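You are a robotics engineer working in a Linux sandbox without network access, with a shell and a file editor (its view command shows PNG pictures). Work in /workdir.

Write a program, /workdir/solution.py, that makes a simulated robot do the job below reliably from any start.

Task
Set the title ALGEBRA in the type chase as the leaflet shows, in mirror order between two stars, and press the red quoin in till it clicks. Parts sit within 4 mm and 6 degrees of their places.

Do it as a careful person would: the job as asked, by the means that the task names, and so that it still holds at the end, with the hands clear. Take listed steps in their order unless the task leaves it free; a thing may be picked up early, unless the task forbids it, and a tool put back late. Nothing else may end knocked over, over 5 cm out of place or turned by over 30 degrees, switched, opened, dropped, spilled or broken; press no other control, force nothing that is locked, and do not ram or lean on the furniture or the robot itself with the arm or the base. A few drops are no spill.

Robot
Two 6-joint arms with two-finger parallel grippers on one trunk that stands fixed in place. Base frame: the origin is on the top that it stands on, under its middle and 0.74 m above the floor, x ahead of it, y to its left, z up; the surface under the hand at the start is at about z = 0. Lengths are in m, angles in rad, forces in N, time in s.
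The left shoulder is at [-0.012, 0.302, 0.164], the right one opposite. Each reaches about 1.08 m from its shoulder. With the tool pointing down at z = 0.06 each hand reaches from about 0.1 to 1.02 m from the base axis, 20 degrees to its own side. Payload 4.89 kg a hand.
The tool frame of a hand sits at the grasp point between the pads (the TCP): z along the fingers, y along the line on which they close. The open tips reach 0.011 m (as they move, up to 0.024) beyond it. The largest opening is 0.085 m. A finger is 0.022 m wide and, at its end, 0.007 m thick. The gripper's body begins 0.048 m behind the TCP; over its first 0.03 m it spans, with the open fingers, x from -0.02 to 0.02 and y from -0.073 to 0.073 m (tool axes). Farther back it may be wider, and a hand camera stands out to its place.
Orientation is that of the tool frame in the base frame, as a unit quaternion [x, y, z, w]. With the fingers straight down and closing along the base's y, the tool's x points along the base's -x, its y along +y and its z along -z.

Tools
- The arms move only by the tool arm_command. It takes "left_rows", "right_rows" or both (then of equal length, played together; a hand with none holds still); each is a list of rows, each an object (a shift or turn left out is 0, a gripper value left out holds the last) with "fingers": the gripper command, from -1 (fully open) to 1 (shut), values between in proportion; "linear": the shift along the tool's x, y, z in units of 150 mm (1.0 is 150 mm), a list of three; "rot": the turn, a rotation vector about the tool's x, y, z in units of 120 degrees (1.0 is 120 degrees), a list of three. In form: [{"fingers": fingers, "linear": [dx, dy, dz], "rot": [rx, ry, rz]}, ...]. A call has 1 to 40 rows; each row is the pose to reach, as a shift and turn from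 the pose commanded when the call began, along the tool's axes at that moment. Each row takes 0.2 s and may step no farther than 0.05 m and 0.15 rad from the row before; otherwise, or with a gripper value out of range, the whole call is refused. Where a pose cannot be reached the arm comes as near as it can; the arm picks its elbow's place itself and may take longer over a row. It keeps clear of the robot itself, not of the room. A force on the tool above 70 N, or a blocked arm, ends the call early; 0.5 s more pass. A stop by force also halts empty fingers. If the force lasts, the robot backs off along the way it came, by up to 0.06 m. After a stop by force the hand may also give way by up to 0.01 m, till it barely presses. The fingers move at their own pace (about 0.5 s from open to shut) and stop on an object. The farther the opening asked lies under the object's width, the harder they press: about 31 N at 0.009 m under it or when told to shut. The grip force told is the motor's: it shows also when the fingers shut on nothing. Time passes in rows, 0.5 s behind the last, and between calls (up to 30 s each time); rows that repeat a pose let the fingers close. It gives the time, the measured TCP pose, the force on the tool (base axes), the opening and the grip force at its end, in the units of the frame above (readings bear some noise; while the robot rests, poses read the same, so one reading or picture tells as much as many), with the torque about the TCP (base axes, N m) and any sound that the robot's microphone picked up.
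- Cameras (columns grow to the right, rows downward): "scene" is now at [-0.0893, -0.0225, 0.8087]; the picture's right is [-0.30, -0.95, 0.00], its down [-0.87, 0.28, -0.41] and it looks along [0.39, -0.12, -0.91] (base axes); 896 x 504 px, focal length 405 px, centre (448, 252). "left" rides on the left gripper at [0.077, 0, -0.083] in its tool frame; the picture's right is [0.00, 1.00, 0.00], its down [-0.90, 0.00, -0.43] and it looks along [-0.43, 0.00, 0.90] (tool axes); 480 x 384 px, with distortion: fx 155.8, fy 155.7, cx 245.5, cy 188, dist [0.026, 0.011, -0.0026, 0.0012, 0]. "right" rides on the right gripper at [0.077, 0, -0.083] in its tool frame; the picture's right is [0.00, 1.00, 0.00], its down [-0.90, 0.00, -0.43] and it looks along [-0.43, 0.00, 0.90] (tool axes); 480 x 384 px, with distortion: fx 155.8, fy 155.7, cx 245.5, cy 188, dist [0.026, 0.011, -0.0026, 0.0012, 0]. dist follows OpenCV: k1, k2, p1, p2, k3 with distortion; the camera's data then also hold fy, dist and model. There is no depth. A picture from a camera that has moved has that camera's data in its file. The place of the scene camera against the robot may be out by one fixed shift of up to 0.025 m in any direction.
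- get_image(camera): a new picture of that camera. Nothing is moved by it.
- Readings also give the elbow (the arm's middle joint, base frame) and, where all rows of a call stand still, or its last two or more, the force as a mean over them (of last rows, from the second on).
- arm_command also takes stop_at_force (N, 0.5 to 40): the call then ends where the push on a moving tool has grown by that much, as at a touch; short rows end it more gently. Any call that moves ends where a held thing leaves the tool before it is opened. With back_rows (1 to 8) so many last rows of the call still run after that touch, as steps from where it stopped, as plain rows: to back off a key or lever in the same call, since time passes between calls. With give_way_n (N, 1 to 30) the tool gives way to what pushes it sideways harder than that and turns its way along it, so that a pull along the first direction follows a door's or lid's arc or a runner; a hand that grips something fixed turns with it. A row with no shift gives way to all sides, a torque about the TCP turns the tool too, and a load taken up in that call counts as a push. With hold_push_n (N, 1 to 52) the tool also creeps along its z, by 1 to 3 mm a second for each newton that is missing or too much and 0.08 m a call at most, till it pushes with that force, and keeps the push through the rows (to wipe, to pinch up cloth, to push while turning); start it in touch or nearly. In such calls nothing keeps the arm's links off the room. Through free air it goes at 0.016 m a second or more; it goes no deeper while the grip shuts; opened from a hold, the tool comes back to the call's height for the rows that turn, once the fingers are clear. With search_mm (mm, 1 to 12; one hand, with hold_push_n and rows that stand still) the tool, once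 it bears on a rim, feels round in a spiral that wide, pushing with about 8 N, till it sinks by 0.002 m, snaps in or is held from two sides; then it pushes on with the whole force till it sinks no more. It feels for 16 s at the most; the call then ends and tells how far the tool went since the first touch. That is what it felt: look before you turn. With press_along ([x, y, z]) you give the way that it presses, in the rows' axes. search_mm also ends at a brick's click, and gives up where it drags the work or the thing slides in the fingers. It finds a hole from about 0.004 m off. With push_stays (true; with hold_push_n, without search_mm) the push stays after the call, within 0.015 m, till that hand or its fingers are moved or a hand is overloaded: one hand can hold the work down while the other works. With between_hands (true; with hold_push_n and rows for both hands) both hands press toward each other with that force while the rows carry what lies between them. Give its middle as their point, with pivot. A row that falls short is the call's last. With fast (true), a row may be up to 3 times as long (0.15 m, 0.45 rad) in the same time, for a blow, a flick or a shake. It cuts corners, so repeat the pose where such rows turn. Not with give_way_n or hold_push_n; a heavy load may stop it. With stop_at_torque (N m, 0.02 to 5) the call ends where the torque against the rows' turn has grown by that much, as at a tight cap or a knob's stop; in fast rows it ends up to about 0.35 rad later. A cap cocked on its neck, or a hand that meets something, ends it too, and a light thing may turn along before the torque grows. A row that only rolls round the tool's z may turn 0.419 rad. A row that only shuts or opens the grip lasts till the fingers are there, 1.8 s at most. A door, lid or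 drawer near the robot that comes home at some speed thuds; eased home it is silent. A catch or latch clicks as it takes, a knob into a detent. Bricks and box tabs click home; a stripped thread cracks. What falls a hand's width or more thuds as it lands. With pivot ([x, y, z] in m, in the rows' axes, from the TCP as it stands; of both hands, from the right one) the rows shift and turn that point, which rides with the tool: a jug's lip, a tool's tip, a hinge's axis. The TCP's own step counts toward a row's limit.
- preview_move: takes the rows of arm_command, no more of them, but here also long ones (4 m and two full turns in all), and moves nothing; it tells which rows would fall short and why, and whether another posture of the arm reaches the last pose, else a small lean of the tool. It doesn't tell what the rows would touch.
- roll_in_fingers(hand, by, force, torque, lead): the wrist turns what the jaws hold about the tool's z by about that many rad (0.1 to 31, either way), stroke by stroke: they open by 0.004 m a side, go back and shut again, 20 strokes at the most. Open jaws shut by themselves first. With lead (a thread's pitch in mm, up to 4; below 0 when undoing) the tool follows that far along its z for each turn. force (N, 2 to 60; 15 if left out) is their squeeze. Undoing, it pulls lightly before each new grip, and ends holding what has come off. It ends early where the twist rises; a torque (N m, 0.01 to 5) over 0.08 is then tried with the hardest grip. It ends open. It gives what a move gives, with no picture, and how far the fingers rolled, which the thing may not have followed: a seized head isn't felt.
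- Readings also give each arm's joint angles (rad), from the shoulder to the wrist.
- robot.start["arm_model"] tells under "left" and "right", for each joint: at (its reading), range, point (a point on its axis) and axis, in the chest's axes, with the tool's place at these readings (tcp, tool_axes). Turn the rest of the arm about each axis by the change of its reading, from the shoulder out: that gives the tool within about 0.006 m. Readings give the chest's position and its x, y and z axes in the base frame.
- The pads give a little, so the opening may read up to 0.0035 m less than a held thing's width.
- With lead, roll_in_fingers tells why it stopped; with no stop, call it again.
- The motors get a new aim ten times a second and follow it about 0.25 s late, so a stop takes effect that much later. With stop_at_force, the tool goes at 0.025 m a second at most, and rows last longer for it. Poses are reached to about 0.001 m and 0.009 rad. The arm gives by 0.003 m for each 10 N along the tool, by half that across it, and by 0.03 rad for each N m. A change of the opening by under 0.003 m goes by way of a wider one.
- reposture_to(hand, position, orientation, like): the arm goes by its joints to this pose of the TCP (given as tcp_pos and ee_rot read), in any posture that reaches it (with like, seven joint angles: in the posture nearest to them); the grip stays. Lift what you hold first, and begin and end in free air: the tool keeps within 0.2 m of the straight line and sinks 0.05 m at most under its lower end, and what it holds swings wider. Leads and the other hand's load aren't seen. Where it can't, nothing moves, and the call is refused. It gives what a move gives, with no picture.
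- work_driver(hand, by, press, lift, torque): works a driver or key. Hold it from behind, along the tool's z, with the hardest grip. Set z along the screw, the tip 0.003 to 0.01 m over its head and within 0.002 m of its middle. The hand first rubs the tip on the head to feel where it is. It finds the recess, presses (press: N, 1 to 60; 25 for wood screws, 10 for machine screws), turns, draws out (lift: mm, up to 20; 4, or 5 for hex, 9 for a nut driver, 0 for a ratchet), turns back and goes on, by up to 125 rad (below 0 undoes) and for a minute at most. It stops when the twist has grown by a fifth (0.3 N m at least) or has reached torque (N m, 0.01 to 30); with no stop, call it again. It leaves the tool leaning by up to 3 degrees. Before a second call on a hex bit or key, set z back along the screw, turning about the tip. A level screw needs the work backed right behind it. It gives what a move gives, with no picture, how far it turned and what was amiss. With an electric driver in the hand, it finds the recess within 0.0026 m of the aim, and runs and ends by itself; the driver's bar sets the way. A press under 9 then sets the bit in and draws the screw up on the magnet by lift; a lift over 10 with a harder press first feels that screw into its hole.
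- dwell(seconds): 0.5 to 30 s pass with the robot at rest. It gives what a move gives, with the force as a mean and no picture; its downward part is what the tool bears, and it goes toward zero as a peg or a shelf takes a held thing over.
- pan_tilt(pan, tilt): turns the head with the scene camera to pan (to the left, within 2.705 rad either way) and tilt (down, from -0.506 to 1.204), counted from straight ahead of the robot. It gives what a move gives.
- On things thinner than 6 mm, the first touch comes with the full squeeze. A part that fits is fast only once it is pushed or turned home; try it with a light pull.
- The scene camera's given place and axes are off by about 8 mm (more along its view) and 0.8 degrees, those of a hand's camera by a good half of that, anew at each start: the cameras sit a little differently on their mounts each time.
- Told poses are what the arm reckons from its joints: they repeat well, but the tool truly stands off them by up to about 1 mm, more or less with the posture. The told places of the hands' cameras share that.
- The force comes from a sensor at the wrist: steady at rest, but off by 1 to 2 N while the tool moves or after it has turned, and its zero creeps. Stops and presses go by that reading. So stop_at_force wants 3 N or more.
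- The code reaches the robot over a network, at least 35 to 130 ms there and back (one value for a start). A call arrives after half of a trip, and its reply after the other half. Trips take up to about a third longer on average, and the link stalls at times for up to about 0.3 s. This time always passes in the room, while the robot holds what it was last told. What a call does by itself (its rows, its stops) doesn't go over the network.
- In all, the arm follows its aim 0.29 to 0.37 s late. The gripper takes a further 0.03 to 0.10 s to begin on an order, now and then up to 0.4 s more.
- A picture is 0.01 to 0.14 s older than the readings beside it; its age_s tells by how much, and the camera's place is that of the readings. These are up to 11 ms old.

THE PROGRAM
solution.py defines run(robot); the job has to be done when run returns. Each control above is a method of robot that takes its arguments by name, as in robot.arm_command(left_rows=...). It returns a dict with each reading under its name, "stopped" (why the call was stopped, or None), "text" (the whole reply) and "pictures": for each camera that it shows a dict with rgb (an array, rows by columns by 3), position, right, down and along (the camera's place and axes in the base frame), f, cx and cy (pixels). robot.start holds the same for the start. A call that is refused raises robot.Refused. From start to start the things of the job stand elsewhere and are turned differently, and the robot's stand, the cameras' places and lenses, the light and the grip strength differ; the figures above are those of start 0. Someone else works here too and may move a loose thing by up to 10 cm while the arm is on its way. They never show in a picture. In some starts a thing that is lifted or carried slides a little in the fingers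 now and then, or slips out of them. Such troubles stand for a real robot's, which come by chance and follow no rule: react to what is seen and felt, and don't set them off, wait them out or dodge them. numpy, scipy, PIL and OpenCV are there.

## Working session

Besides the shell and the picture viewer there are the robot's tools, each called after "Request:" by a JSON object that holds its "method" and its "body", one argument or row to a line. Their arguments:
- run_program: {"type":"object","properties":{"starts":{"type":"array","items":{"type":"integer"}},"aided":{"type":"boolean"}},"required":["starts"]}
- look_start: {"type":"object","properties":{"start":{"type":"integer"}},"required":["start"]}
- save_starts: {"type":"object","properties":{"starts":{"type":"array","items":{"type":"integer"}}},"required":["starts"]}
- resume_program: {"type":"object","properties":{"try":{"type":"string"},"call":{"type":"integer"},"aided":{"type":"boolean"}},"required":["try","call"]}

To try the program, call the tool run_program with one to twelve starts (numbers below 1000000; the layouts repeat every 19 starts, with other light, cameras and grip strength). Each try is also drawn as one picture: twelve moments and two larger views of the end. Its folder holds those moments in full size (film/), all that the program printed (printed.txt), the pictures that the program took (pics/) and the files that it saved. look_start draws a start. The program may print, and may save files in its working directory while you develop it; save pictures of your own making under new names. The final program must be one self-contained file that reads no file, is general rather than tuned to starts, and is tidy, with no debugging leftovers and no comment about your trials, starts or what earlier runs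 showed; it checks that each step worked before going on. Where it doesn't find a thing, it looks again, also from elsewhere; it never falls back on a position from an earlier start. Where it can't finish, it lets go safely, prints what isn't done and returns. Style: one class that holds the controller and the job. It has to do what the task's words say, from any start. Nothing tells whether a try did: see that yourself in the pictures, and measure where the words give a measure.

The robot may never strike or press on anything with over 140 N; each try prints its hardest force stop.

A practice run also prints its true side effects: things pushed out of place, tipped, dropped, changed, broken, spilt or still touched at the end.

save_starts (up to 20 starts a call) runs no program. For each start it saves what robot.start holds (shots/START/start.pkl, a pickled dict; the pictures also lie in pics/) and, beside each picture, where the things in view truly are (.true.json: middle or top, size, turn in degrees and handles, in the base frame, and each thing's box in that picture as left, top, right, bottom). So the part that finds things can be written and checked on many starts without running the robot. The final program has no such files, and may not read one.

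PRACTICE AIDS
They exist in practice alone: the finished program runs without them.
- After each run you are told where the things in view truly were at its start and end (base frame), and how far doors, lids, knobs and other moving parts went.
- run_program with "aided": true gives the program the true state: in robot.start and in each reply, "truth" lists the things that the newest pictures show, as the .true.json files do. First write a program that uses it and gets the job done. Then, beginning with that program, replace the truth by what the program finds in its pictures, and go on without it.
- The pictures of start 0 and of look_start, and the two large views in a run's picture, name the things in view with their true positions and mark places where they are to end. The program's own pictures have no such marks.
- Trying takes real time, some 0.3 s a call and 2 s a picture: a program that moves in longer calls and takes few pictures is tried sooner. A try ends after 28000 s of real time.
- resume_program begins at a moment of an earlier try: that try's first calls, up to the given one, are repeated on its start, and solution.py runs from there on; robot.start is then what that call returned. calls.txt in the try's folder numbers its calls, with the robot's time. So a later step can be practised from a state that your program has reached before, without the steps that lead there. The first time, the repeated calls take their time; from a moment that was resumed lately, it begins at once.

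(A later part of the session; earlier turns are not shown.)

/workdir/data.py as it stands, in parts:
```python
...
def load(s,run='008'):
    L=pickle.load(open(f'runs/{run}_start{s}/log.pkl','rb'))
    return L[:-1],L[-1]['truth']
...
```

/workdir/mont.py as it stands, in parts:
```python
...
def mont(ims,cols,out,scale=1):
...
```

```bash
cd /workdir && ls && cat lib_ex.py
```

```text
avg.pkl
cal.pkl
data.py
geo.py
gl.pkl
lib_ex.py
mont.py
pics
runs
shots
solution.py
start0
t1.py
t2.py
t3.py
t4.py
v
import numpy as np, cv2, pickle
from scipy.spatial.transform import Rotation as Rot
DOWN=Rot.from_quat([0,1,0,0]).as_matrix()
def Rz(a): return Rot.from_rotvec([0,0,a]).as_matrix()
def Ry(a): return Rot.from_rotvec([0,a,0]).as_matrix()
def wrap(a): return (a+np.pi)%(2*np.pi)-np.pi
def tool(yaw,tilt=0): return Rz(yaw)@Ry(tilt)@DOWN
SIDE={'left':1,'right':-1}
class Ex:
    def __init__(s,robot):
        s.r=robot; s.last=robot.start; s.log=[]
    def pose(s,h): return np.array(s.last[h+'_tcp_pos']),Rot.from_quat(s.last[h+'_ee_rot']).as_matrix()
    def heading(s,h,p):
        d=np.array(p[:2])-[0.06,0.42*SIDE[h]]
        return np.arctan2(d[1],d[0])+SIDE[h]*np.arcsin(min(1,0.133/np.hypot(*d)))
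    def split(s,h,p,R):
        z=-R[:,2]; ax=np.cross([0,0,1.],z); n=np.linalg.norm(ax)
        lean=ax*(np.arctan2(n,z[2])/n if n>1e-9 else 1)
        M=Rot.from_rotvec(-lean).as_matrix()@R@DOWN
        hd=s.heading(h,p)
        return lean,hd+wrap(np.arctan2(M[1,0],M[0,0])-hd)
    def rows(s,h,poses):
        p0,R0=s.pose(h)
        return [dict(linear=list(R0.T@(p-p0)/0.15),rot=list(Rot.from_matrix(R0.T@R).as_rotvec()/np.radians(120))) for p,R in poses]
    def path(s,h,way,step=0.045,turn=0.13):
        p0,R0=s.pose(h); l0,y0=s.split(h,p0,R0); out=[]
        for p,yaw,t in way:
            p=np.array(p,float)
            l,y=(l0,y0) if yaw is None else s.split(h,p,tool(yaw,t))
            n=max(1,int(np.ceil(max(np.linalg.norm(p-p0)/step,np.hypot(abs(y-y0),np.linalg.norm(l-l0))*1.1/turn))))
            out+=[(p0+(p-p0)*k/n,Rot.from_rotvec(l0+(l-l0)*k/n).as_matrix()@tool(y0+(y-y0)*k/n)) for k in range(1,n+1)]
            p0,y0,l0=p,y,l
        return out+[out[-1]]*(2 if step<1 else 0)
    def go(s,h,way,fingers=None,step=0.045,**kw):
        P=s.path(h,way,step)
        while P:
            R0=s.pose(h)[1]; m=0
            while m<min(40,len(P)) and Rot.from_matrix(R0.T@P[m][1]).magnitude()<2.9: m+=1
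            rows=s.rows(h,P[:m]); P=P[m:]
            if fingers is not None:
                for r in rows: r['fingers']=fingers
            s.last=s.r.arm_command(**{h+'_rows':rows},**kw)
            if s.last['stopped']: return False
            if 'out of reach' in s.last['text']:
                print([l for l in s.last['text'].split('\n') if 'reach' in l]); return False
        return True
    def move(s,h,p,yaw=None,tilt=0,**kw): return s.go(h,[(p,yaw,tilt)],**kw)
    def can(s,h,way):
        r=s.r.preview_move(**{h+'_rows':s.rows(h,s.path(h,way,1,1.0))})
        return 'short' not in r['text'],r['text']
    def grip(s,h,gap,**kw):
        s.last=s.r.arm_command(**{h+'_rows':[dict(fingers=float(np.clip(1-2*gap/0.085,-1,1)))]},**kw); return s.last
    def snap(s,c,tag=''):
        r=s.r.get_image(camera=c)
        s.log.append(dict(tag=tag,cam=c,pic=r['pictures'][c],read={k:v for k,v in s.last.items() if k!='pictures'},truth=r.get('truth')))
        return r
    def save(s): pickle.dump(s.log,open('log.pkl','wb'))
    def park(s,h):
        p=s.pose(h)[0]
        s.go(h,[([p[0],p[1],max(p[2],0.2)],None,None),([0.45,0.45*SIDE[h],0.35],0,0)])
def brief(e,h,tag):
    l=e.last; extra=[x[:150] for x in l['text'].split('\n') if not x.startswith(('left','right','chest','head','t:','stopped'))]
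    print(tag,l[h+'_tcp_pos'],l[h+'_ft_force'],l[h+'_finger_gap'],l[h+'_finger_force'],(l['stopped'] or '')[:70],extra)
```

```bash
cd /workdir && cat geo.py data.py mont.py t2.py t3.py t4.py && cat solution.py | sed -n '/^def run/,$p'
```

```text
import numpy as np, cv2
def project(pic,P):
    P=np.asarray(P,float)
    A=np.array([pic['right'],pic['down'],pic['along']])
    q=(P-pic['position'])@A.T
    z=np.maximum(q[...,2],1e-4)
    x=q[...,0]/z;y=q[...,1]/z
    if 'dist' in pic:
        k1,k2,p1,p2,k3=pic['dist']; r2=x*x+y*y; g=1+k1*r2+k2*r2**2+k3*r2**3
        x,y=x*g+2*p1*x*y+p2*(r2+2*x*x), y*g+p1*(r2+2*y*y)+2*p2*x*y
    return np.stack([pic['f']*x+pic['cx'],pic.get('fy',pic['f'])*y+pic['cy']],-1)
def top(pic,c,z,hw,hh,res,img=None):
    u=np.arange(-hw,hw,res)+res/2; v=np.arange(-hh,hh,res)+res/2
    U,V=np.meshgrid(u,v)
    P=np.stack([c[0]-V,c[1]-U,np.full_like(U,z)],-1)
    m=project(pic,P).astype(np.float32)
    return cv2.remap(pic['rgb'] if img is None else img,m[...,0],m[...,1],cv2.INTER_CUBIC)
import pickle,glob,numpy as np
def load(s,run='008'):
    L=pickle.load(open(f'runs/{run}_start{s}/log.pkl','rb'))
    return L[:-1],L[-1]['truth']
STARTS=[2,3,4,5,6,8,9,10,11,15,16,18]
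import pickle,cv2,numpy as np,sys
def mont(ims,cols,out,scale=1):
    ims=[cv2.resize(i,None,fx=scale,fy=scale,interpolation=cv2.INTER_CUBIC) if scale!=1 else i for i in ims]
    h=max(i.shape[0] for i in ims); w=max(i.shape[1] for i in ims)
    rows=(len(ims)+cols-1)//cols
    M=np.zeros((rows*h,cols*w,3),np.uint8)
    for k,i in enumerate(ims):
        if i.ndim==2: i=np.dstack([i]*3)
        M[k//cols*h:k//cols*h+i.shape[0],k%cols*w:k%cols*w+i.shape[1]]=i
    cv2.imwrite(out,M[...,::-1])
from mont import *
from geo import *
from data import *
from scipy.spatial.transform import Rotation as Rot
from scipy.optimize import least_squares
from scipy.ndimage import map_coordinates
def corr(pic,c):
    A=np.array([pic['right'],pic['down'],pic['along']]); p=dict(pic)
    p['position']=pic['position']+c[:3]@A
    p['right'],p['down'],p['along']=Rot.from_rotvec(c[3:]).as_matrix().T@A
    return p
def frame(q): 
    a=q[2]; return np.array([q[0],q[1],0.030]),np.array([[np.cos(a),np.sin(a),0],[-np.sin(a),np.cos(a),0]])
# u0,u1,v0,v1 (mm), polarity inside-bright
G={'label':[-45,45,-34,-20.5],'red':[84.5,96.5,-11,11],'top':[-102,102,-40,40],'slot':[-80,80,-11,11]}
def feats(pic):
    f=cv2.GaussianBlur(pic['rgb'].astype(np.float32),(0,0),0.5)
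    g=np.log(f[...,:2].mean(-1)+40); r=np.log(f[...,0]+40)-np.log(f[...,1]+40)
    return {'label':g,'red':r,'top':-g,'slot':g}
def samples(name,g):
    u0,u1,v0,v1=g; out=[]
    for k,(fix,ax,sg,a,b) in enumerate(((u0,0,-1,v0,v1),(u1,0,1,v0,v1),(v0,1,-1,u0,u1),(v1,1,1,u0,u1))):
        t=np.linspace(a+2,b-2,max(5,int((b-a)/4)))
        for x in t:
            p=[0,0];p[ax]=fix;p[1-ax]=x;n=[0,0];n[ax]=sg; out.append(p+n+[k])
    return np.array(out,float)
def ray_plane(pic,px):
    K=np.array([[pic['f'],0,pic['cx']],[0,pic['fy'],pic['cy']],[0,0,1]])
    n=cv2.undistortPointsIter(px.reshape(-1,1,2),K,np.array(pic['dist']),None,None,(3,40,1e-9)).reshape(-1,2)
    return np.c_[n,np.ones(len(n))]
def onplane(pic,d,z=0.03):
    D=d@np.array([pic['right'],pic['down'],pic['along']]); return pic['position']+D*((z-pic['position'][2])/D[:,2])[:,None]
def measure(pic,F,q,rng,G):
    o,E=frame(q); out=[]
    for ni,name in enumerate(G):
        S=samples(name,G[name]); t=np.arange(-rng,rng+.01,0.1)
        uv=S[:,None,:2]+t[None,:,None]*S[:,None,2:4]
        px=project(pic,o+uv@E/1000)
        I=map_coordinates(F[name],[px[...,1],px[...,0]],order=3,cval=np.nan)
        d=-(np.roll(I,-4,1)-np.roll(I,4,1))[:,4:-4]
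        if name=='slot': d=np.abs(d)
        d=np.nan_to_num(d); k=d.argmax(1); ok=(k>0)&(k<d.shape[1]-1)&(d.max(1)>0.08)&(px[...,1].max(1)<212)&(px.min((1,2))>2)&(px[...,0].max(1)<477)
        i=np.where(ok)[0]
        if len(i): out.append(np.c_[ray_plane(pic,px[i,k[i]+4]),np.full(len(i),ni),S[i,4]])
    return np.vstack(out) if out else np.zeros((0,5))
def resid(pic,M,q,Garr):
    o,E=frame(q); uv=(onplane(pic,M[:,:3])-o)@E.T*1000
    k=M[:,4].astype(int); return uv[np.arange(len(k)),k//2]-Garr[M[:,3].astype(int),k]
def coarse(pic,ch):
    im=np.log(top(pic,ch,0.03,0.13,0.07,0.001).astype(np.float32)[...,:2].mean(-1)+40)
    T=np.ones((96,220),np.float32); T[8:88,8:212]=0; T[48+20:48+34,110-45:110+45]=1
    r=cv2.matchTemplate(im,T,cv2.TM_CCOEFF_NORMED); j,i=np.unravel_index(r.argmax(),r.shape)
    return np.array([ch[0]-(j-22)*.001,ch[1]-(i-20)*.001,-np.pi/2])
if __name__=='__main__':
  out={}; geos=[]
  for s in STARTS:
    L,T=load(s)
    c=[t for t in T if t['name']=='type chase']
    ch=np.array(c[0]['centre']) if c else np.array([t for t in T if t['name']=='brass p letter'][0]['centre'])+[-0.044,0.17,0]
    for h in('left','right'):
        V=[l['pic'] for l in L if l['tag']=='cal' and l['cam']==h]; F=[feats(p) for p in V]
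        G3={k:G[k] for k in('label','red','top')}
        Ms=[measure(p,f,coarse(p,ch),5,G3) for p,f in zip(V,F)]
        x=np.r_[np.zeros(6),ch[0],ch[1],-np.pi/2,np.array(list(G.values())).ravel()]
        g0=x[9:].copy()
        for it,rng in enumerate((3,2,1.5,0)):
            def fun(x):
                Ga=x[9:].reshape(4,4)
                return np.concatenate([resid(corr(p,x[:6]),M,x[6:9],Ga) for p,M in zip(V,Ms)]+[(x[9:]-g0)*(0.03 if it else 3),[100*(Ga[2,0]+Ga[2,1]),100*(Ga[2,2]+Ga[2,3])]])
            r=least_squares(fun,x,loss='cauchy',f_scale=0.3 if it else 1,x_scale=np.r_[[1e-3]*3,[5e-3]*3,1e-3,1e-3,5e-3,[1]*16]); x=r.x
            if rng: Ms=[measure(corr(p,x[:6]),f,x[6:9],rng,dict(zip(G,x[9:].reshape(4,4)))) for p,f in zip(V,F)]
        print(s,h,len(r.fun),'mad %.2f'%np.median(abs(r.fun)),(x[:3]*1000).round(1),np.degrees(x[3:6]).round(2),((x[6:8]-ch[:2])*1000).round(2),np.degrees(x[8]).round(2))
        geos.append(x[9:]); out[s,h]=x[:9]
  print(np.median(geos,0).reshape(4,4).round(2)); print(np.std(geos,0).reshape(4,4).round(2))
  pickle.dump(out,open('cal.pkl','wb'))
from t2 import *
cal=pickle.load(open('cal.pkl','rb'))
def patch(pic,o,e1,e2,hw,hh,res):
    u=np.arange(-hw,hw-1e-9,res)+res/2; v=np.arange(-hh,hh-1e-9,res)+res/2
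    U,V=np.meshgrid(u,v); m=project(pic,o+(U[...,None]*e1-V[...,None]*e2)/1000).astype(np.float32)
    return cv2.remap(pic['rgb'].astype(np.float32),m[...,0],m[...,1],cv2.INTER_CUBIC),m
def views():
    for s in STARTS:
        L,T=load(s)
        for l in L:
            if l['tag'] in('part','cal','lying'):
                p=corr(l['pic'],cal[s,l['cam']][:6])
                for t in T:
                    if t['name'].startswith(('brass','star','quoin')) and not t['tilt']:
                        yield s,p,t
def kind(t): return t['name'][6].upper() if t['name'].startswith('brass') else t['name'].split()[0]
if __name__=='__main__':
  P={}
  for s,p,t in views():
    a=np.radians(t['yaw']); ex=np.array([np.cos(a),np.sin(a),0]); ey=np.array([-ex[1],ex[0],0])
    o=np.r_[t['centre'][:2],t['foot_top_z'][1]+0.0003]
    d=p['position']-o
    if np.linalg.norm(d)>0.16: continue
    im,m=patch(p,o,ex,ey,15,15,0.1)
    if m.min()<3 or m[...,0].max()>476 or m[...,1].max()>205: continue
    P.setdefault(kind(t),[]).append(im)
  out={}; ims=[]
  for k,v in P.items():
    g=[np.ascontiguousarray(i[...,1] if k!='quoin' else i[...,0]-i[...,1]) for i in v]
    avg=np.mean([(i-i[50:250,80:220].mean())/i[50:250,80:220].std() for i in g],0)
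    mask=np.zeros((300,300),np.uint8); w={'star':50,'L':62,'F':62,'quoin':100}.get(k,72); mask[50 if k!='quoin' else 20:250 if k!='quoin' else 280,150-w:150+w]=1
    for it in range(4):
        Ws=[];keep=[]
        for i,c in zip(g,v):
            W=np.eye(2,3,dtype=np.float32)
            try: cc,W=cv2.findTransformECC(i,avg.astype(np.float32),W,cv2.MOTION_EUCLIDEAN,(3,50,1e-5),mask,5)
            except cv2.error: continue
            Ws.append(W); keep.append((cc,i,c))
        thr=np.percentile([x[0] for x in keep],40)
        mean=np.mean([W for W,x in zip(Ws,keep) if x[0]>=thr],0); Minv=np.linalg.inv(np.vstack([mean,[0,0,1]]))
        A=[];C=[]
        for W,(cc,i,c) in zip(Ws,keep):
            if cc<thr: continue
            W=(Minv@np.vstack([W,[0,0,1]]))[:2]
            a=cv2.warpAffine(i,W,(300,300),borderMode=cv2.BORDER_REPLICATE); A.append((a-a[mask>0].mean())/a[mask>0].std()); C.append(cv2.warpAffine(c,W,(300,300),borderMode=cv2.BORDER_REPLICATE))
        avg=np.mean(A,0)
    print(k,len(v),round(thr,3)); out[k]=avg; ims.append(np.clip(np.mean(C,0),0,255).astype(np.uint8))
  pickle.dump(out,open('avg.pkl','wb')); mont(ims,5,'v/a.png',1)
from t3 import *
A=pickle.load(open('avg.pkl','rb'))
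W={'star':12,'A':18,'R':17,'B':16,'E':16,'G':19,'L':14,'F':14,'P':15}
GL={}; ims=[]
for k,w in W.items():
    a=A[k].copy()
    if k=='F':  # even out the shadow along the stem
        a=a-np.percentile(a[60:240,95:215],2); prof=cv2.GaussianBlur(a[:,100:205].max(1)[:,None],(0,0),4); a[68:232]/= (prof[68:232]/prof.max()); a[:68]/=prof[70]/prof.max(); a[232:]/=prof[228]/prof.max()
    inner=a[60:240,150-int(w*4.4):150+int(w*4.4)]
    lo,hi=np.percentile(inner,8),np.percentile(inner,95 if k!='star' else 97)
    m=(a>(lo+hi)/2).astype(np.uint8)
    n,lab=cv2.connectedComponents(m); ids,c=np.unique(lab[70:230,110:190][m[70:230,110:190]>0],return_counts=True)
    m=(lab==ids[c.argmax()]).astype(np.uint8)
    cs,_=cv2.findContours(m,cv2.RETR_CCOMP,cv2.CHAIN_APPROX_NONE)
    cs=[c for c in cs if len(c)>30]; pts=np.vstack(cs)[:,0]; mid=(pts.min(0)+pts.max(0))/2
    row=a[[52,53,54,55,245,246,247,248]] 
    polys=[np.round((cv2.approxPolyDP(c,3.0,True)[:,0]-mid)*[1,-1]).astype(int) for c in cs]
    GL[k]=polys
    # face edges from the smallest gradient-based estimate
    gx=np.gradient(a,axis=1); gy=np.gradient(a,axis=0)
    pl=gx[50:250].mean(0); pv=gy[:,150-w*4:150+w*4].mean(1)
    l=pl[:150-w*5+9].argmin(); r=150+w*5-9+pl[150+w*5-9:].argmax(); t=pv[:52].argmin(); b=248+pv[248:].argmax()
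    print(k,'bbox mid',mid-149.5,'size',pts.max(0)-pts.min(0)+1,'face',(l+r)/2-149.5,(t+b)/2-149.5,r-l,b-t,[len(p) for p in polys])
    im=np.zeros((300,300),np.uint8); cv2.fillPoly(im,[p*[1,-1]+150 for p in polys],255); ims.append(im)
pickle.dump(GL,open('gl.pkl','wb'))
# side faces
S={}
for s,p,t in views():
    k=kind(t); k='quoin' if k=='quoin' else 'star' if k=='star' else 'A' if k=='A' else None
    if not k: continue
    a=np.radians(t['yaw']); ex=np.array([np.cos(a),np.sin(a),0]); ey=np.array([-ex[1],ex[0],0]); c=np.r_[t['centre'][:2],np.mean(t['foot_top_z'])]
    for name,n,e,d in(('-y',-ey,ex,.0105),('+y',ey,-ex,.0105),('+x',ex,ey,t['size'][0]/2),('-x',-ex,-ey,t['size'][0]/2)):
        v=p['position']-c; dist=np.linalg.norm(v)
        if v@n/dist>0.5 and abs(v@e)/dist<0.3 and dist<0.24:
            im,m=patch(p,c+n*d,e,np.array([0,0,1.]),15,20,0.14)
            if m.min()>3 and m[...,0].max()<476 and m[...,1].max()<205: S.setdefault((k,name),[]).append(im)
ims=[cv2.resize(i,(214,214)) for i in ims]+[np.zeros((5,5),np.uint8)]*3
for k in sorted(S): print(k,len(S[k])); ims.append(np.clip(np.mean(S[k],0)*1.4,0,255).astype(np.uint8))
mont(ims,6,'v/a.png',1)
def run(robot):
    e=Ex(robot); h='right'
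    e.park('left')
    T=robot.start['truth']
    ch=np.array([t for t in T if t['name']=='type chase'][0]['centre'])
    def fine(p,yaw):
        e.move(h,p,yaw)
        for i in range(2):
            if np.linalg.norm(e.pose(h)[0]-p)>0.00015: e.move(h,p,yaw)
    def near(t,across,off=0):
        py=np.radians(t['yaw']); g=np.array(t['centre'])+off*np.array([np.cos(py),np.sin(py),0]); yaw=py+(np.pi/2 if across else 0); fl=False
        if abs(wrap(yaw-e.heading(h,g)))>2.0: yaw+=np.pi; fl=True
        e.move(h,[g[0],g[1],0.10],yaw,fingers=0.25)
        e.move(h,[g[0],g[1],t['foot_top_z'][1]+0.0135],yaw); e.grip(h,0); return fl
    seen=set()
    for t in T:
        if t['name'].startswith(('brass','star','quoin')) and t['name'] not in seen and t['name'][6] not in 'fp' if len(t['name'])>6 else True:
            if not t['name'].startswith(('brass','star','quoin')) or t['centre'][1]>0.27: continue
            seen.add(t['name']); near(t,True); robot_r=e.move(h,e.pose(h)[0]); print(t['name'],e.last[h+'_finger_gap'],e.last[h+'_finger_force']); e.grip(h,0.032)
            p=e.pose(h)[0]; e.move(h,[p[0],p[1],0.10])
    t=[t for t in T if t['name']=='brass a letter'][0]
    fl=near(t,False,0.003); pl=np.pi/2 if fl else -np.pi/2
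    p=e.pose(h)[0]; e.move(h,[p[0],p[1],0.10]); e.move(h,[ch[0],ch[1],0.10],pl)
    for dx in (0,0.3,0.6,0.9,1.3,1.8,-0.3,-0.6,-0.9,-1.3,-1.8):
        fine([ch[0]+dx/1000,ch[1],0.069],pl); p=e.pose(h)[0]; f0=e.last[h+'_ft_force']
        e.move(h,p-[0,0,0.014],step=0.002,stop_at_force=4); q=e.pose(h)[0]
        print('dx',dx,((p-ch)*1000).round(1)[:2],((q-ch)*1000).round(1)[:2],'z',q[2],f0,e.last[h+'_ft_force'],bool(e.last['stopped']))
        e.move(h,[q[0],q[1],0.069])
    for dx in (1.2,-1.5):
        fine([ch[0]+dx/1000,ch[1],0.068],pl); t0=e.last['t']
        e.last=robot.arm_command(right_rows=[{}]*3,hold_push_n=8,search_mm=3); brief(e,h,'search'); print(e.last['t']-t0,[l for l in e.last['text'].split('\n') if 'felt' in l or 'search' in l or 'touch' in l])
        q=e.pose(h)[0]; e.move(h,[q[0],q[1],0.069])
    e.snap(h,'held')
    fine([ch[0],ch[1],0.069],pl); e.move(h,[ch[0],ch[1],0.058])
    for d in([0.003,0,0],[-0.003,0,0]):
        e.move(h,np.r_[ch[:2],0.058]+d,step=0.0005,stop_at_force=4); brief(e,h,'wall')
    fine(np.r_[ch[:2],0.058],pl)
    for d in([0,0.085,0],[0,-0.085,0]):
        e.move(h,np.r_[ch[:2],0.058]+d,step=0.005,stop_at_force=8); brief(e,h,'end')
    e.move(h,np.r_[ch[:2],0.058]); e.grip(h,0.03); e.move(h,np.r_[ch[:2],0.10])
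    t=[t for t in T if t['name']=='quoin'][0]
    fl=near(t,False,0.0); pl=np.pi/2 if fl else -np.pi/2
    p=e.pose(h)[0]; e.move(h,[p[0],p[1],0.10]); e.move(h,[ch[0],ch[1]-0.0725,0.10],pl); fine([ch[0],ch[1]-0.0722,0.080],pl)
    for k in range(16):
        p=e.pose(h)[0]; e.move(h,p-[0,0,0.001]); brief(e,h,'q')
        if e.last[h+'_ft_force'][2]>25 or 'heard' in e.last['text']: break
    p=e.pose(h)[0]; e.move(h,p+[0,0,0.003],stop_at_force=6,step=0.001); brief(e,h,'pull')
    e.grip(h,0.03); e.move(h,p+[0,0,0.05]); e.snap(h,'end'); e.save()
```

```bash
cd /workdir && ls runs runs/008_start4 runs/008_start4/pics | head -80; ls shots/4 shots/4/pics; python3 -c "
import json,glob
print(open(glob.glob('shots/4/pics/*scene*.true.json')[0]).read()[:3500])"
```

```text
runs:
002_start1
003_start4
004_start13
005_start12
006_start12
007_start4
008_start10
008_start11
008_start15
008_start16
008_start18
008_start2
008_start3
008_start4
008_start5
008_start6
008_start8
008_start9
009_start1

runs/008_start4:
calls.txt
film
film.png
log.pkl
pics
printed.txt
solution.py

runs/008_start4/pics:
000_left.json
000_left.png
000_right.json
000_right.png
000_scene.json
000_scene.png
005_scene.json
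005_scene.png
007_left.json
007_left.png
009_left.json
009_left.png
012_left.json
012_left.png
016_left.json
016_left.png
020_left.json
020_left.png
025_left.json
025_left.png
029_left.json
029_left.png
033_left.json
033_left.png
037_left.json
037_left.png
040_left.json
040_left.png
043_left.json
043_left.png
047_left.json
047_left.png
053_right.json
053_right.png
055_right.json
055_right.png
057_right.json
057_right.png
062_right.json
062_right.png
066_right.json
066_right.png
071_right.json
071_right.png
074_right.json
074_right.png
079_right.json
079_right.png
083_right.json
shots/4:
pics
start.pkl

shots/4/pics:
000_left.json
000_left.png
000_left.true.json
000_right.json
000_right.png
000_right.true.json
000_scene.json
000_scene.png
000_scene.true.json
{"time_s": 0.0, "things": [{"name": "star ornament", "centre": [0.351, -0.006, 0.024], "size": [0.012, 0.021, 0.023], "yaw": 108.0, "tilt": 0, "foot_top_z": [0.012, 0.035], "box": [480, 219, 488, 232]}, {"name": "brass a letter", "centre": [0.336, -0.311, 0.024], "size": [0.018, 0.021, 0.023], "yaw": 0.0, "tilt": 0, "foot_top_z": [0.012, 0.035], "box": [616, 244, 630, 257]}, {"name": "brass r letter", "centre": [0.196, -0.111, 0.024], "size": [0.017, 0.021, 0.023], "yaw": 126.0, "tilt": 0, "foot_top_z": [0.012, 0.035], "box": [519, 290, 533, 305]}, {"name": "brass b letter", "centre": [0.185, 0.39, 0.008], "size": [0.016, 0.021, 0.023], "yaw": 166.0, "tilt": 90, "foot_top_z": [0.0, 0.016], "box": [284, 264, 299, 277]}, {"name": "brass e letter", "centre": [0.182, -0.17, 0.024], "size": [0.016, 0.021, 0.023], "yaw": 89.0, "tilt": 0, "foot_top_z": [0.012, 0.035], "box": [549, 302, 560, 316]}, {"name": "brass g letter", "centre": [0.195, 0.307, 0.024], "size": [0.019, 0.021, 0.023], "yaw": -16.0, "tilt": 0, "foot_top_z":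 [0.012, 0.035], "box": [320, 262, 335, 276]}, {"name": "brass l letter", "centre": [0.351, -0.085, 0.024], "size": [0.014, 0.021, 0.023], "yaw": 42.0, "tilt": 0, "foot_top_z": [0.012, 0.035], "box": [513, 223, 525, 237]}, {"name": "brass a letter", "centre": [0.43, 0.139, 0.024], "size": [0.018, 0.021, 0.023], "yaw": 31.0, "tilt": 0, "foot_top_z": [0.012, 0.035], "box": [420, 181, 431, 194]}, {"name": "star ornament", "centre": [0.19, 0.082, 0.024], "size": [0.012, 0.021, 0.023], "yaw": 142.0, "tilt": 0, "foot_top_z": [0.012, 0.035], "box": [426, 280, 438, 294]}, {"name": "quoin", "centre": [0.263, -0.202, 0.033], "size": [0.014, 0.021, 0.034], "yaw": -90.0, "tilt": 0, "foot_top_z": [0.016, 0.05], "box": [567, 264, 578, 280]}, {"name": "leaflet", "centre": [0.586, -0.001, 0.133], "size": [0.42, 0.193, 0.265], "yaw": -93.0, "tilt": 0, "foot_top_z": [0.0, 0.265], "box": [402, 30, 617, 193]}, {"name": "brass f letter", "centre": [0.263, 0.193, 0.028], "size": [0.014, 0.021, 0.023], "yaw": -90.0, "tilt": 0, "foot_top_z": [0.016, 0.039], "box": [382, 240, 392, 254]}, {"name": "cream work board", "centre": [0.307, 0.023, 0.011], "size": [0.68, 0.3, 0.022], "yaw": -90.0, "tilt": 0, "foot_top_z": [0.0, 0.022], "box": [298, 169, 626, 331]}, {"name": "type chase", "centre": [0.287, 0.023, 0.021], "size": [0.204, 0.08, 0.018], "yaw": -90.0, "tilt": 0, "foot_top_z": [0.012, 0.03], "box": [417, 225, 516, 274]}, {"name": "brass p letter", "centre": [0.331, -0.147, 0.028], "size": [0.015, 0.021, 0.023], "yaw": -92.0, "tilt": 0, "foot_top_z": [0.016, 0.039], "box": [542, 234, 552, 248]}]}
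```

View /workdir/start0/pics/000_scene.png

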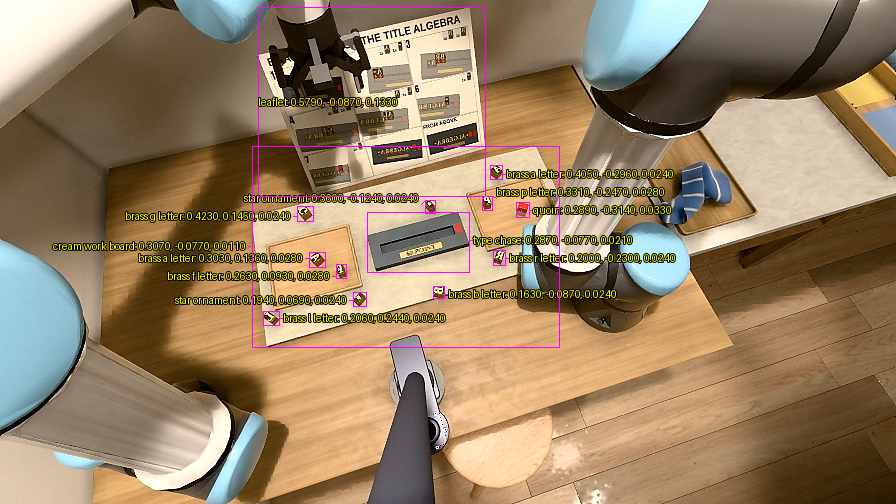

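```bash
cd /workdir && cat > t5.py <<'E'
from mont import *
from data import *
L,T=load(4)
print([(l['tag'],l['cam'],l['read'][l['cam']+'_tcp_pos'] if l['cam']!='scene' else 0) for l in L if l['tag'] in('over','cal')])
mont([l['pic']['rgb'] for l in L if l['tag']=='over'],3,'v/a.png',1)
cv2.imwrite('v/b.png',[l['pic']['rgb'] for l in L if l['tag']=='scene'][0][...,::-1])
E
python3 t5.py; sed -n '/^def run/,$p' runs/008_start4/solution.py
python3 - <<'E'
import json,glob
for s in range(19):
    T={}
    th=json.load(open(glob.glob(f'/workdir/shots/{s}/pics/*scene*.true.json')[0]))['things']
    ch=[t for t in th if t['name']=='type chase']
    print(s,ch[0]['centre'][:2] if ch else None,' '.join(f"{t['name'][6] if t['name'].startswith('brass') else t['name'][0].upper()}({t['centre'][0]*1000:.0f},{t['centre'][1]*1000:.0f},{t['yaw']:.0f}{'LY' if t['tilt'] else ''})" for t in th if t['name'].startswith(('brass','star','quoin')) and t['name'][6:7] not in ('f','p') or t['name']=='quoin'))
E
```

```text
[('over', 'left', [0.4204, 0.3303, 0.1997]), ('over', 'left', [0.3598, 0.0998, 0.1997]), ('over', 'left', [0.2703, 0.1599, 0.1993]), ('cal', 'left', [0.3543, 0.0233, 0.0752]), ('cal', 'left', [0.2872, -0.0041, 0.1]), ('cal', 'left', [0.2874, 0.0502, 0.1002]), ('cal', 'left', [0.321, 0.0525, 0.0902]), ('cal', 'left', [0.3442, -0.0247, 0.1201]), ('over', 'right', [0.4203, -0.3297, 0.2]), ('over', 'right', [0.3597, -0.1007, 0.1999]), ('over', 'right', [0.2702, -0.16, 0.1998]), ('cal', 'right', [0.3538, 0.023, 0.0754]), ('cal', 'right', [0.2874, -0.0038, 0.0999]), ('cal', 'right', [0.2869, 0.0499, 0.1003]), ('cal', 'right', [0.2454, 0.0617, 0.1003]), ('cal', 'right', [0.3218, -0.0065, 0.0897]), ('cal', 'right', [0.3447, 0.071, 0.1205])]
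def run(robot):
    e=Ex(robot)
    e.park('left'); e.park('right'); robot.pan_tilt(pan=0,tilt=1.15)
    T=list({(t['name'],tuple(t['centre'])):t for t in robot.start['truth']+e.snap('scene','scene')['truth']}.values())
    for h in SIDE:
        s=SIDE[h]
        for x,y in ((0.42,0.33),(0.36,0.10),(0.27,0.16)):
            e.move(h,[x,y*s,0.20],0); r=e.snap(h,'over')
            T=list({(t['name'],tuple(t['centre'])):t for t in T+r['truth']}.values())
        b=[t for t in T if t['name']=='cream work board']; c=[t for t in T if t['name']=='type chase']
        if c: ch=np.array(c[0]['centre'])
        elif b: ch=np.array(b[0]['centre'])-[0.02,0,0]
        else: ch=np.array([t for t in T if t['name']=='brass p letter'][0]['centre'])+[-0.044,0.17,0]
        e.move(h,[ch[0],ch[1],0.12],0)
        for yaw,tilt,z,ah in((0,0,0.075,0.01),(-1.57,0,0.10,0.05),(1.57,0,0.10,0.05),(-2.4*s,0,0.10,0.02),(0.7*s,-0.45,0.09,0.06),(-0.7*s,0.35,0.12,-0.03)):
            look(e,h,ch,yaw,tilt,'cal',z,ah)
        parts=[t for t in T if t['name'].startswith(('brass','star','quoin')) and (t['centre'][1]>0)==(s>0)]
        parts.sort(key=lambda t:t['centre'][1]*s)
        for t in parts:
            c=np.array(t['centre']); rad=np.arctan2(c[1]-0.42*s,c[0]-0.06)
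            if t['tilt']:
                for k in range(4):
                    yaw=rad+k*np.pi/2+(0.5*s if k==2 else 0)
                    for tilt,ah in((0,0.07),(0.4,0.03),(-0.4,0.10)):
                        if look(e,h,c,yaw,tilt,'lying',0.075,ah): break
            else:
                for yaw,tilt,ah in((rad+1.5*s,0,0),(rad,0,0),(rad,0.45,-0.02)):
                    if look(e,h,c,yaw,tilt,'part',0.075,ah): break
        p=e.pose(h)[0]; e.move(h,[max(p[0],0.36),p[1],0.15]); e.park(h)
    e.log.append(dict(tag='truth',truth=T))
    e.save()
0 [0.287, -0.077] S(360,-124,112) a(405,-296,-60) r(200,-230,-127) b(163,-87,-23) g(423,145,27) l(206,244,-51) a(303,136,-151) S(194,69,37) Q(289,-314,148)
1 [0.337, 0.023] S(242,-64,-55) a(340,-273,68) r(284,-348,-161) b(231,27,-133) e(469,-59,49) g(406,353,-43) l(271,361,74) a(259,97,136) S(435,159,115) Q(358,-220,-29)
2 None S(346,-67,127) a(321,-110,124) b(242,268,-170) e(339,-198,144) g(116,65,126) l(376,6,169) a(316,-3,-33) S(152,312,-55) Q(227,-265,50)
3 [0.237, -0.027] S(339,-282,95) a(172,-34,18) r(340,-97,-88) b(324,3,-108) e(130,-69,-40) g(260,351,-14) l(312,330,75LY) a(116,200,-29) S(157,69,-30) Q(242,-245,-17)
4 [0.287, 0.023] S(351,-6,108) a(336,-311,0) r(196,-111,126) b(185,390,166LY) e(182,-170,89) g(195,307,-16) l(351,-85,42) a(430,139,31) S(190,82,142) Q(263,-202,-90)
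5 [0.337, -0.027] S(265,-93,-93) a(219,-34,-62) r(461,-119,-60) b(439,-83,-82) e(282,-400,-1) g(472,90,56) l(447,338,-121LY) a(357,329,92) S(426,20,-169) Q(347,-201,-4)
6 [0.337, 0.023] S(454,-94,66) a(398,-255,-129) r(370,-348,-27LY) b(451,-41,-177) e(261,-235,-3) g(241,152,-173) l(451,302,97) a(404,191,-99) S(477,34,-3) Q(313,-202,-90)
7 [0.337, 0.023] S(457,-12,137) a(375,180,26) r(465,-138,105) b(350,377,175) e(411,-20,53) g(226,92,-170) l(272,379,52) a(470,244,-135) S(242,133,-36) Q(342,-196,87)
8 [0.337, -0.077] S(470,-402,-99) a(480,-81,-125) r(406,-444,89LY) b(370,252,-169) e(415,-58,76) g(388,109,-158) l(465,-201,-20) a(262,249,-48) S(452,-39,14) Q(323,-263,-42)
9 [0.237, -0.027] S(141,-184,30) a(328,71,164) r(297,-364,-14) b(364,40,-158) e(313,-52,2) g(254,199,3) l(126,169,-93) a(325,332,-14) S(134,257,-80) Q(213,-252,-90)
10 [0.287, -0.027] S(200,-231,106) a(218,30,-179) r(410,48,27) b(281,299,96) e(380,-150,4) g(296,351,176) l(422,241,-154) a(358,335,-6LY) S(388,-67,-57) Q(320,-271,-173)
11 [0.337, 0.023] S(435,-271,-126) a(466,-189,-36) r(300,-312,-175) b(468,135,-11) e(364,-310,63) g(237,109,-130) l(328,380,-75LY) a(458,243,23) S(365,189,64) Q(326,-154,43)
12 [0.337, -0.077] S(273,-28,169) a(423,-15,176) r(235,-112,179) b(222,-67,63) e(442,-277,-10) g(425,257,148) l(464,-180,69) a(405,38,-129) S(318,222,94) Q(297,-261,165)
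13 [0.337, 0.023] S(440,-87,148) a(438,-229,-69) r(231,-47,103) b(254,326,162) e(272,-11,-107) g(264,67,-129) l(236,255,-127) a(270,125,158) S(425,109,-83) Q(313,-202,-90)
14 [0.337, -0.077] S(441,-328,134) a(467,-89,-72) r(235,-49,-54) b(433,38,-104) e(253,-352,-54) g(435,-11,29) l(256,241,18) a(357,144,136) S(394,275,-94) Q(316,-231,53)
15 [0.337, -0.027] S(463,-117,39) a(260,-146,-17) r(396,-384,-95LY) b(277,338,157LY) e(378,-261,-143) g(474,133,-110) l(460,0,-130) a(451,232,114) S(257,139,-143) Q(313,-252,-90)
16 [0.337, 0.023] S(265,-27,-138) a(243,-73,140) r(256,-145,-48) b(252,44,-149) e(456,-259,82) g(379,389,46LY) l(217,174,82) a(220,230,130) S(457,-11,12) Q(308,-169,0)
17 [0.337, 0.023] S(443,-198,-138) a(313,-241,-122) r(451,-300,30) b(434,-64,113) e(396,-340,55) g(422,106,166) l(223,-79,81) a(226,112,101) S(260,-51,47) Q(320,-133,-71)
18 None S(235,-275,100) a(399,-244,-19) r(414,164,-22) e(323,-302,15) g(294,360,147) l(405,306,-54) a(366,428,-72) S(200,141,-159) Q(274,-90,104)
```

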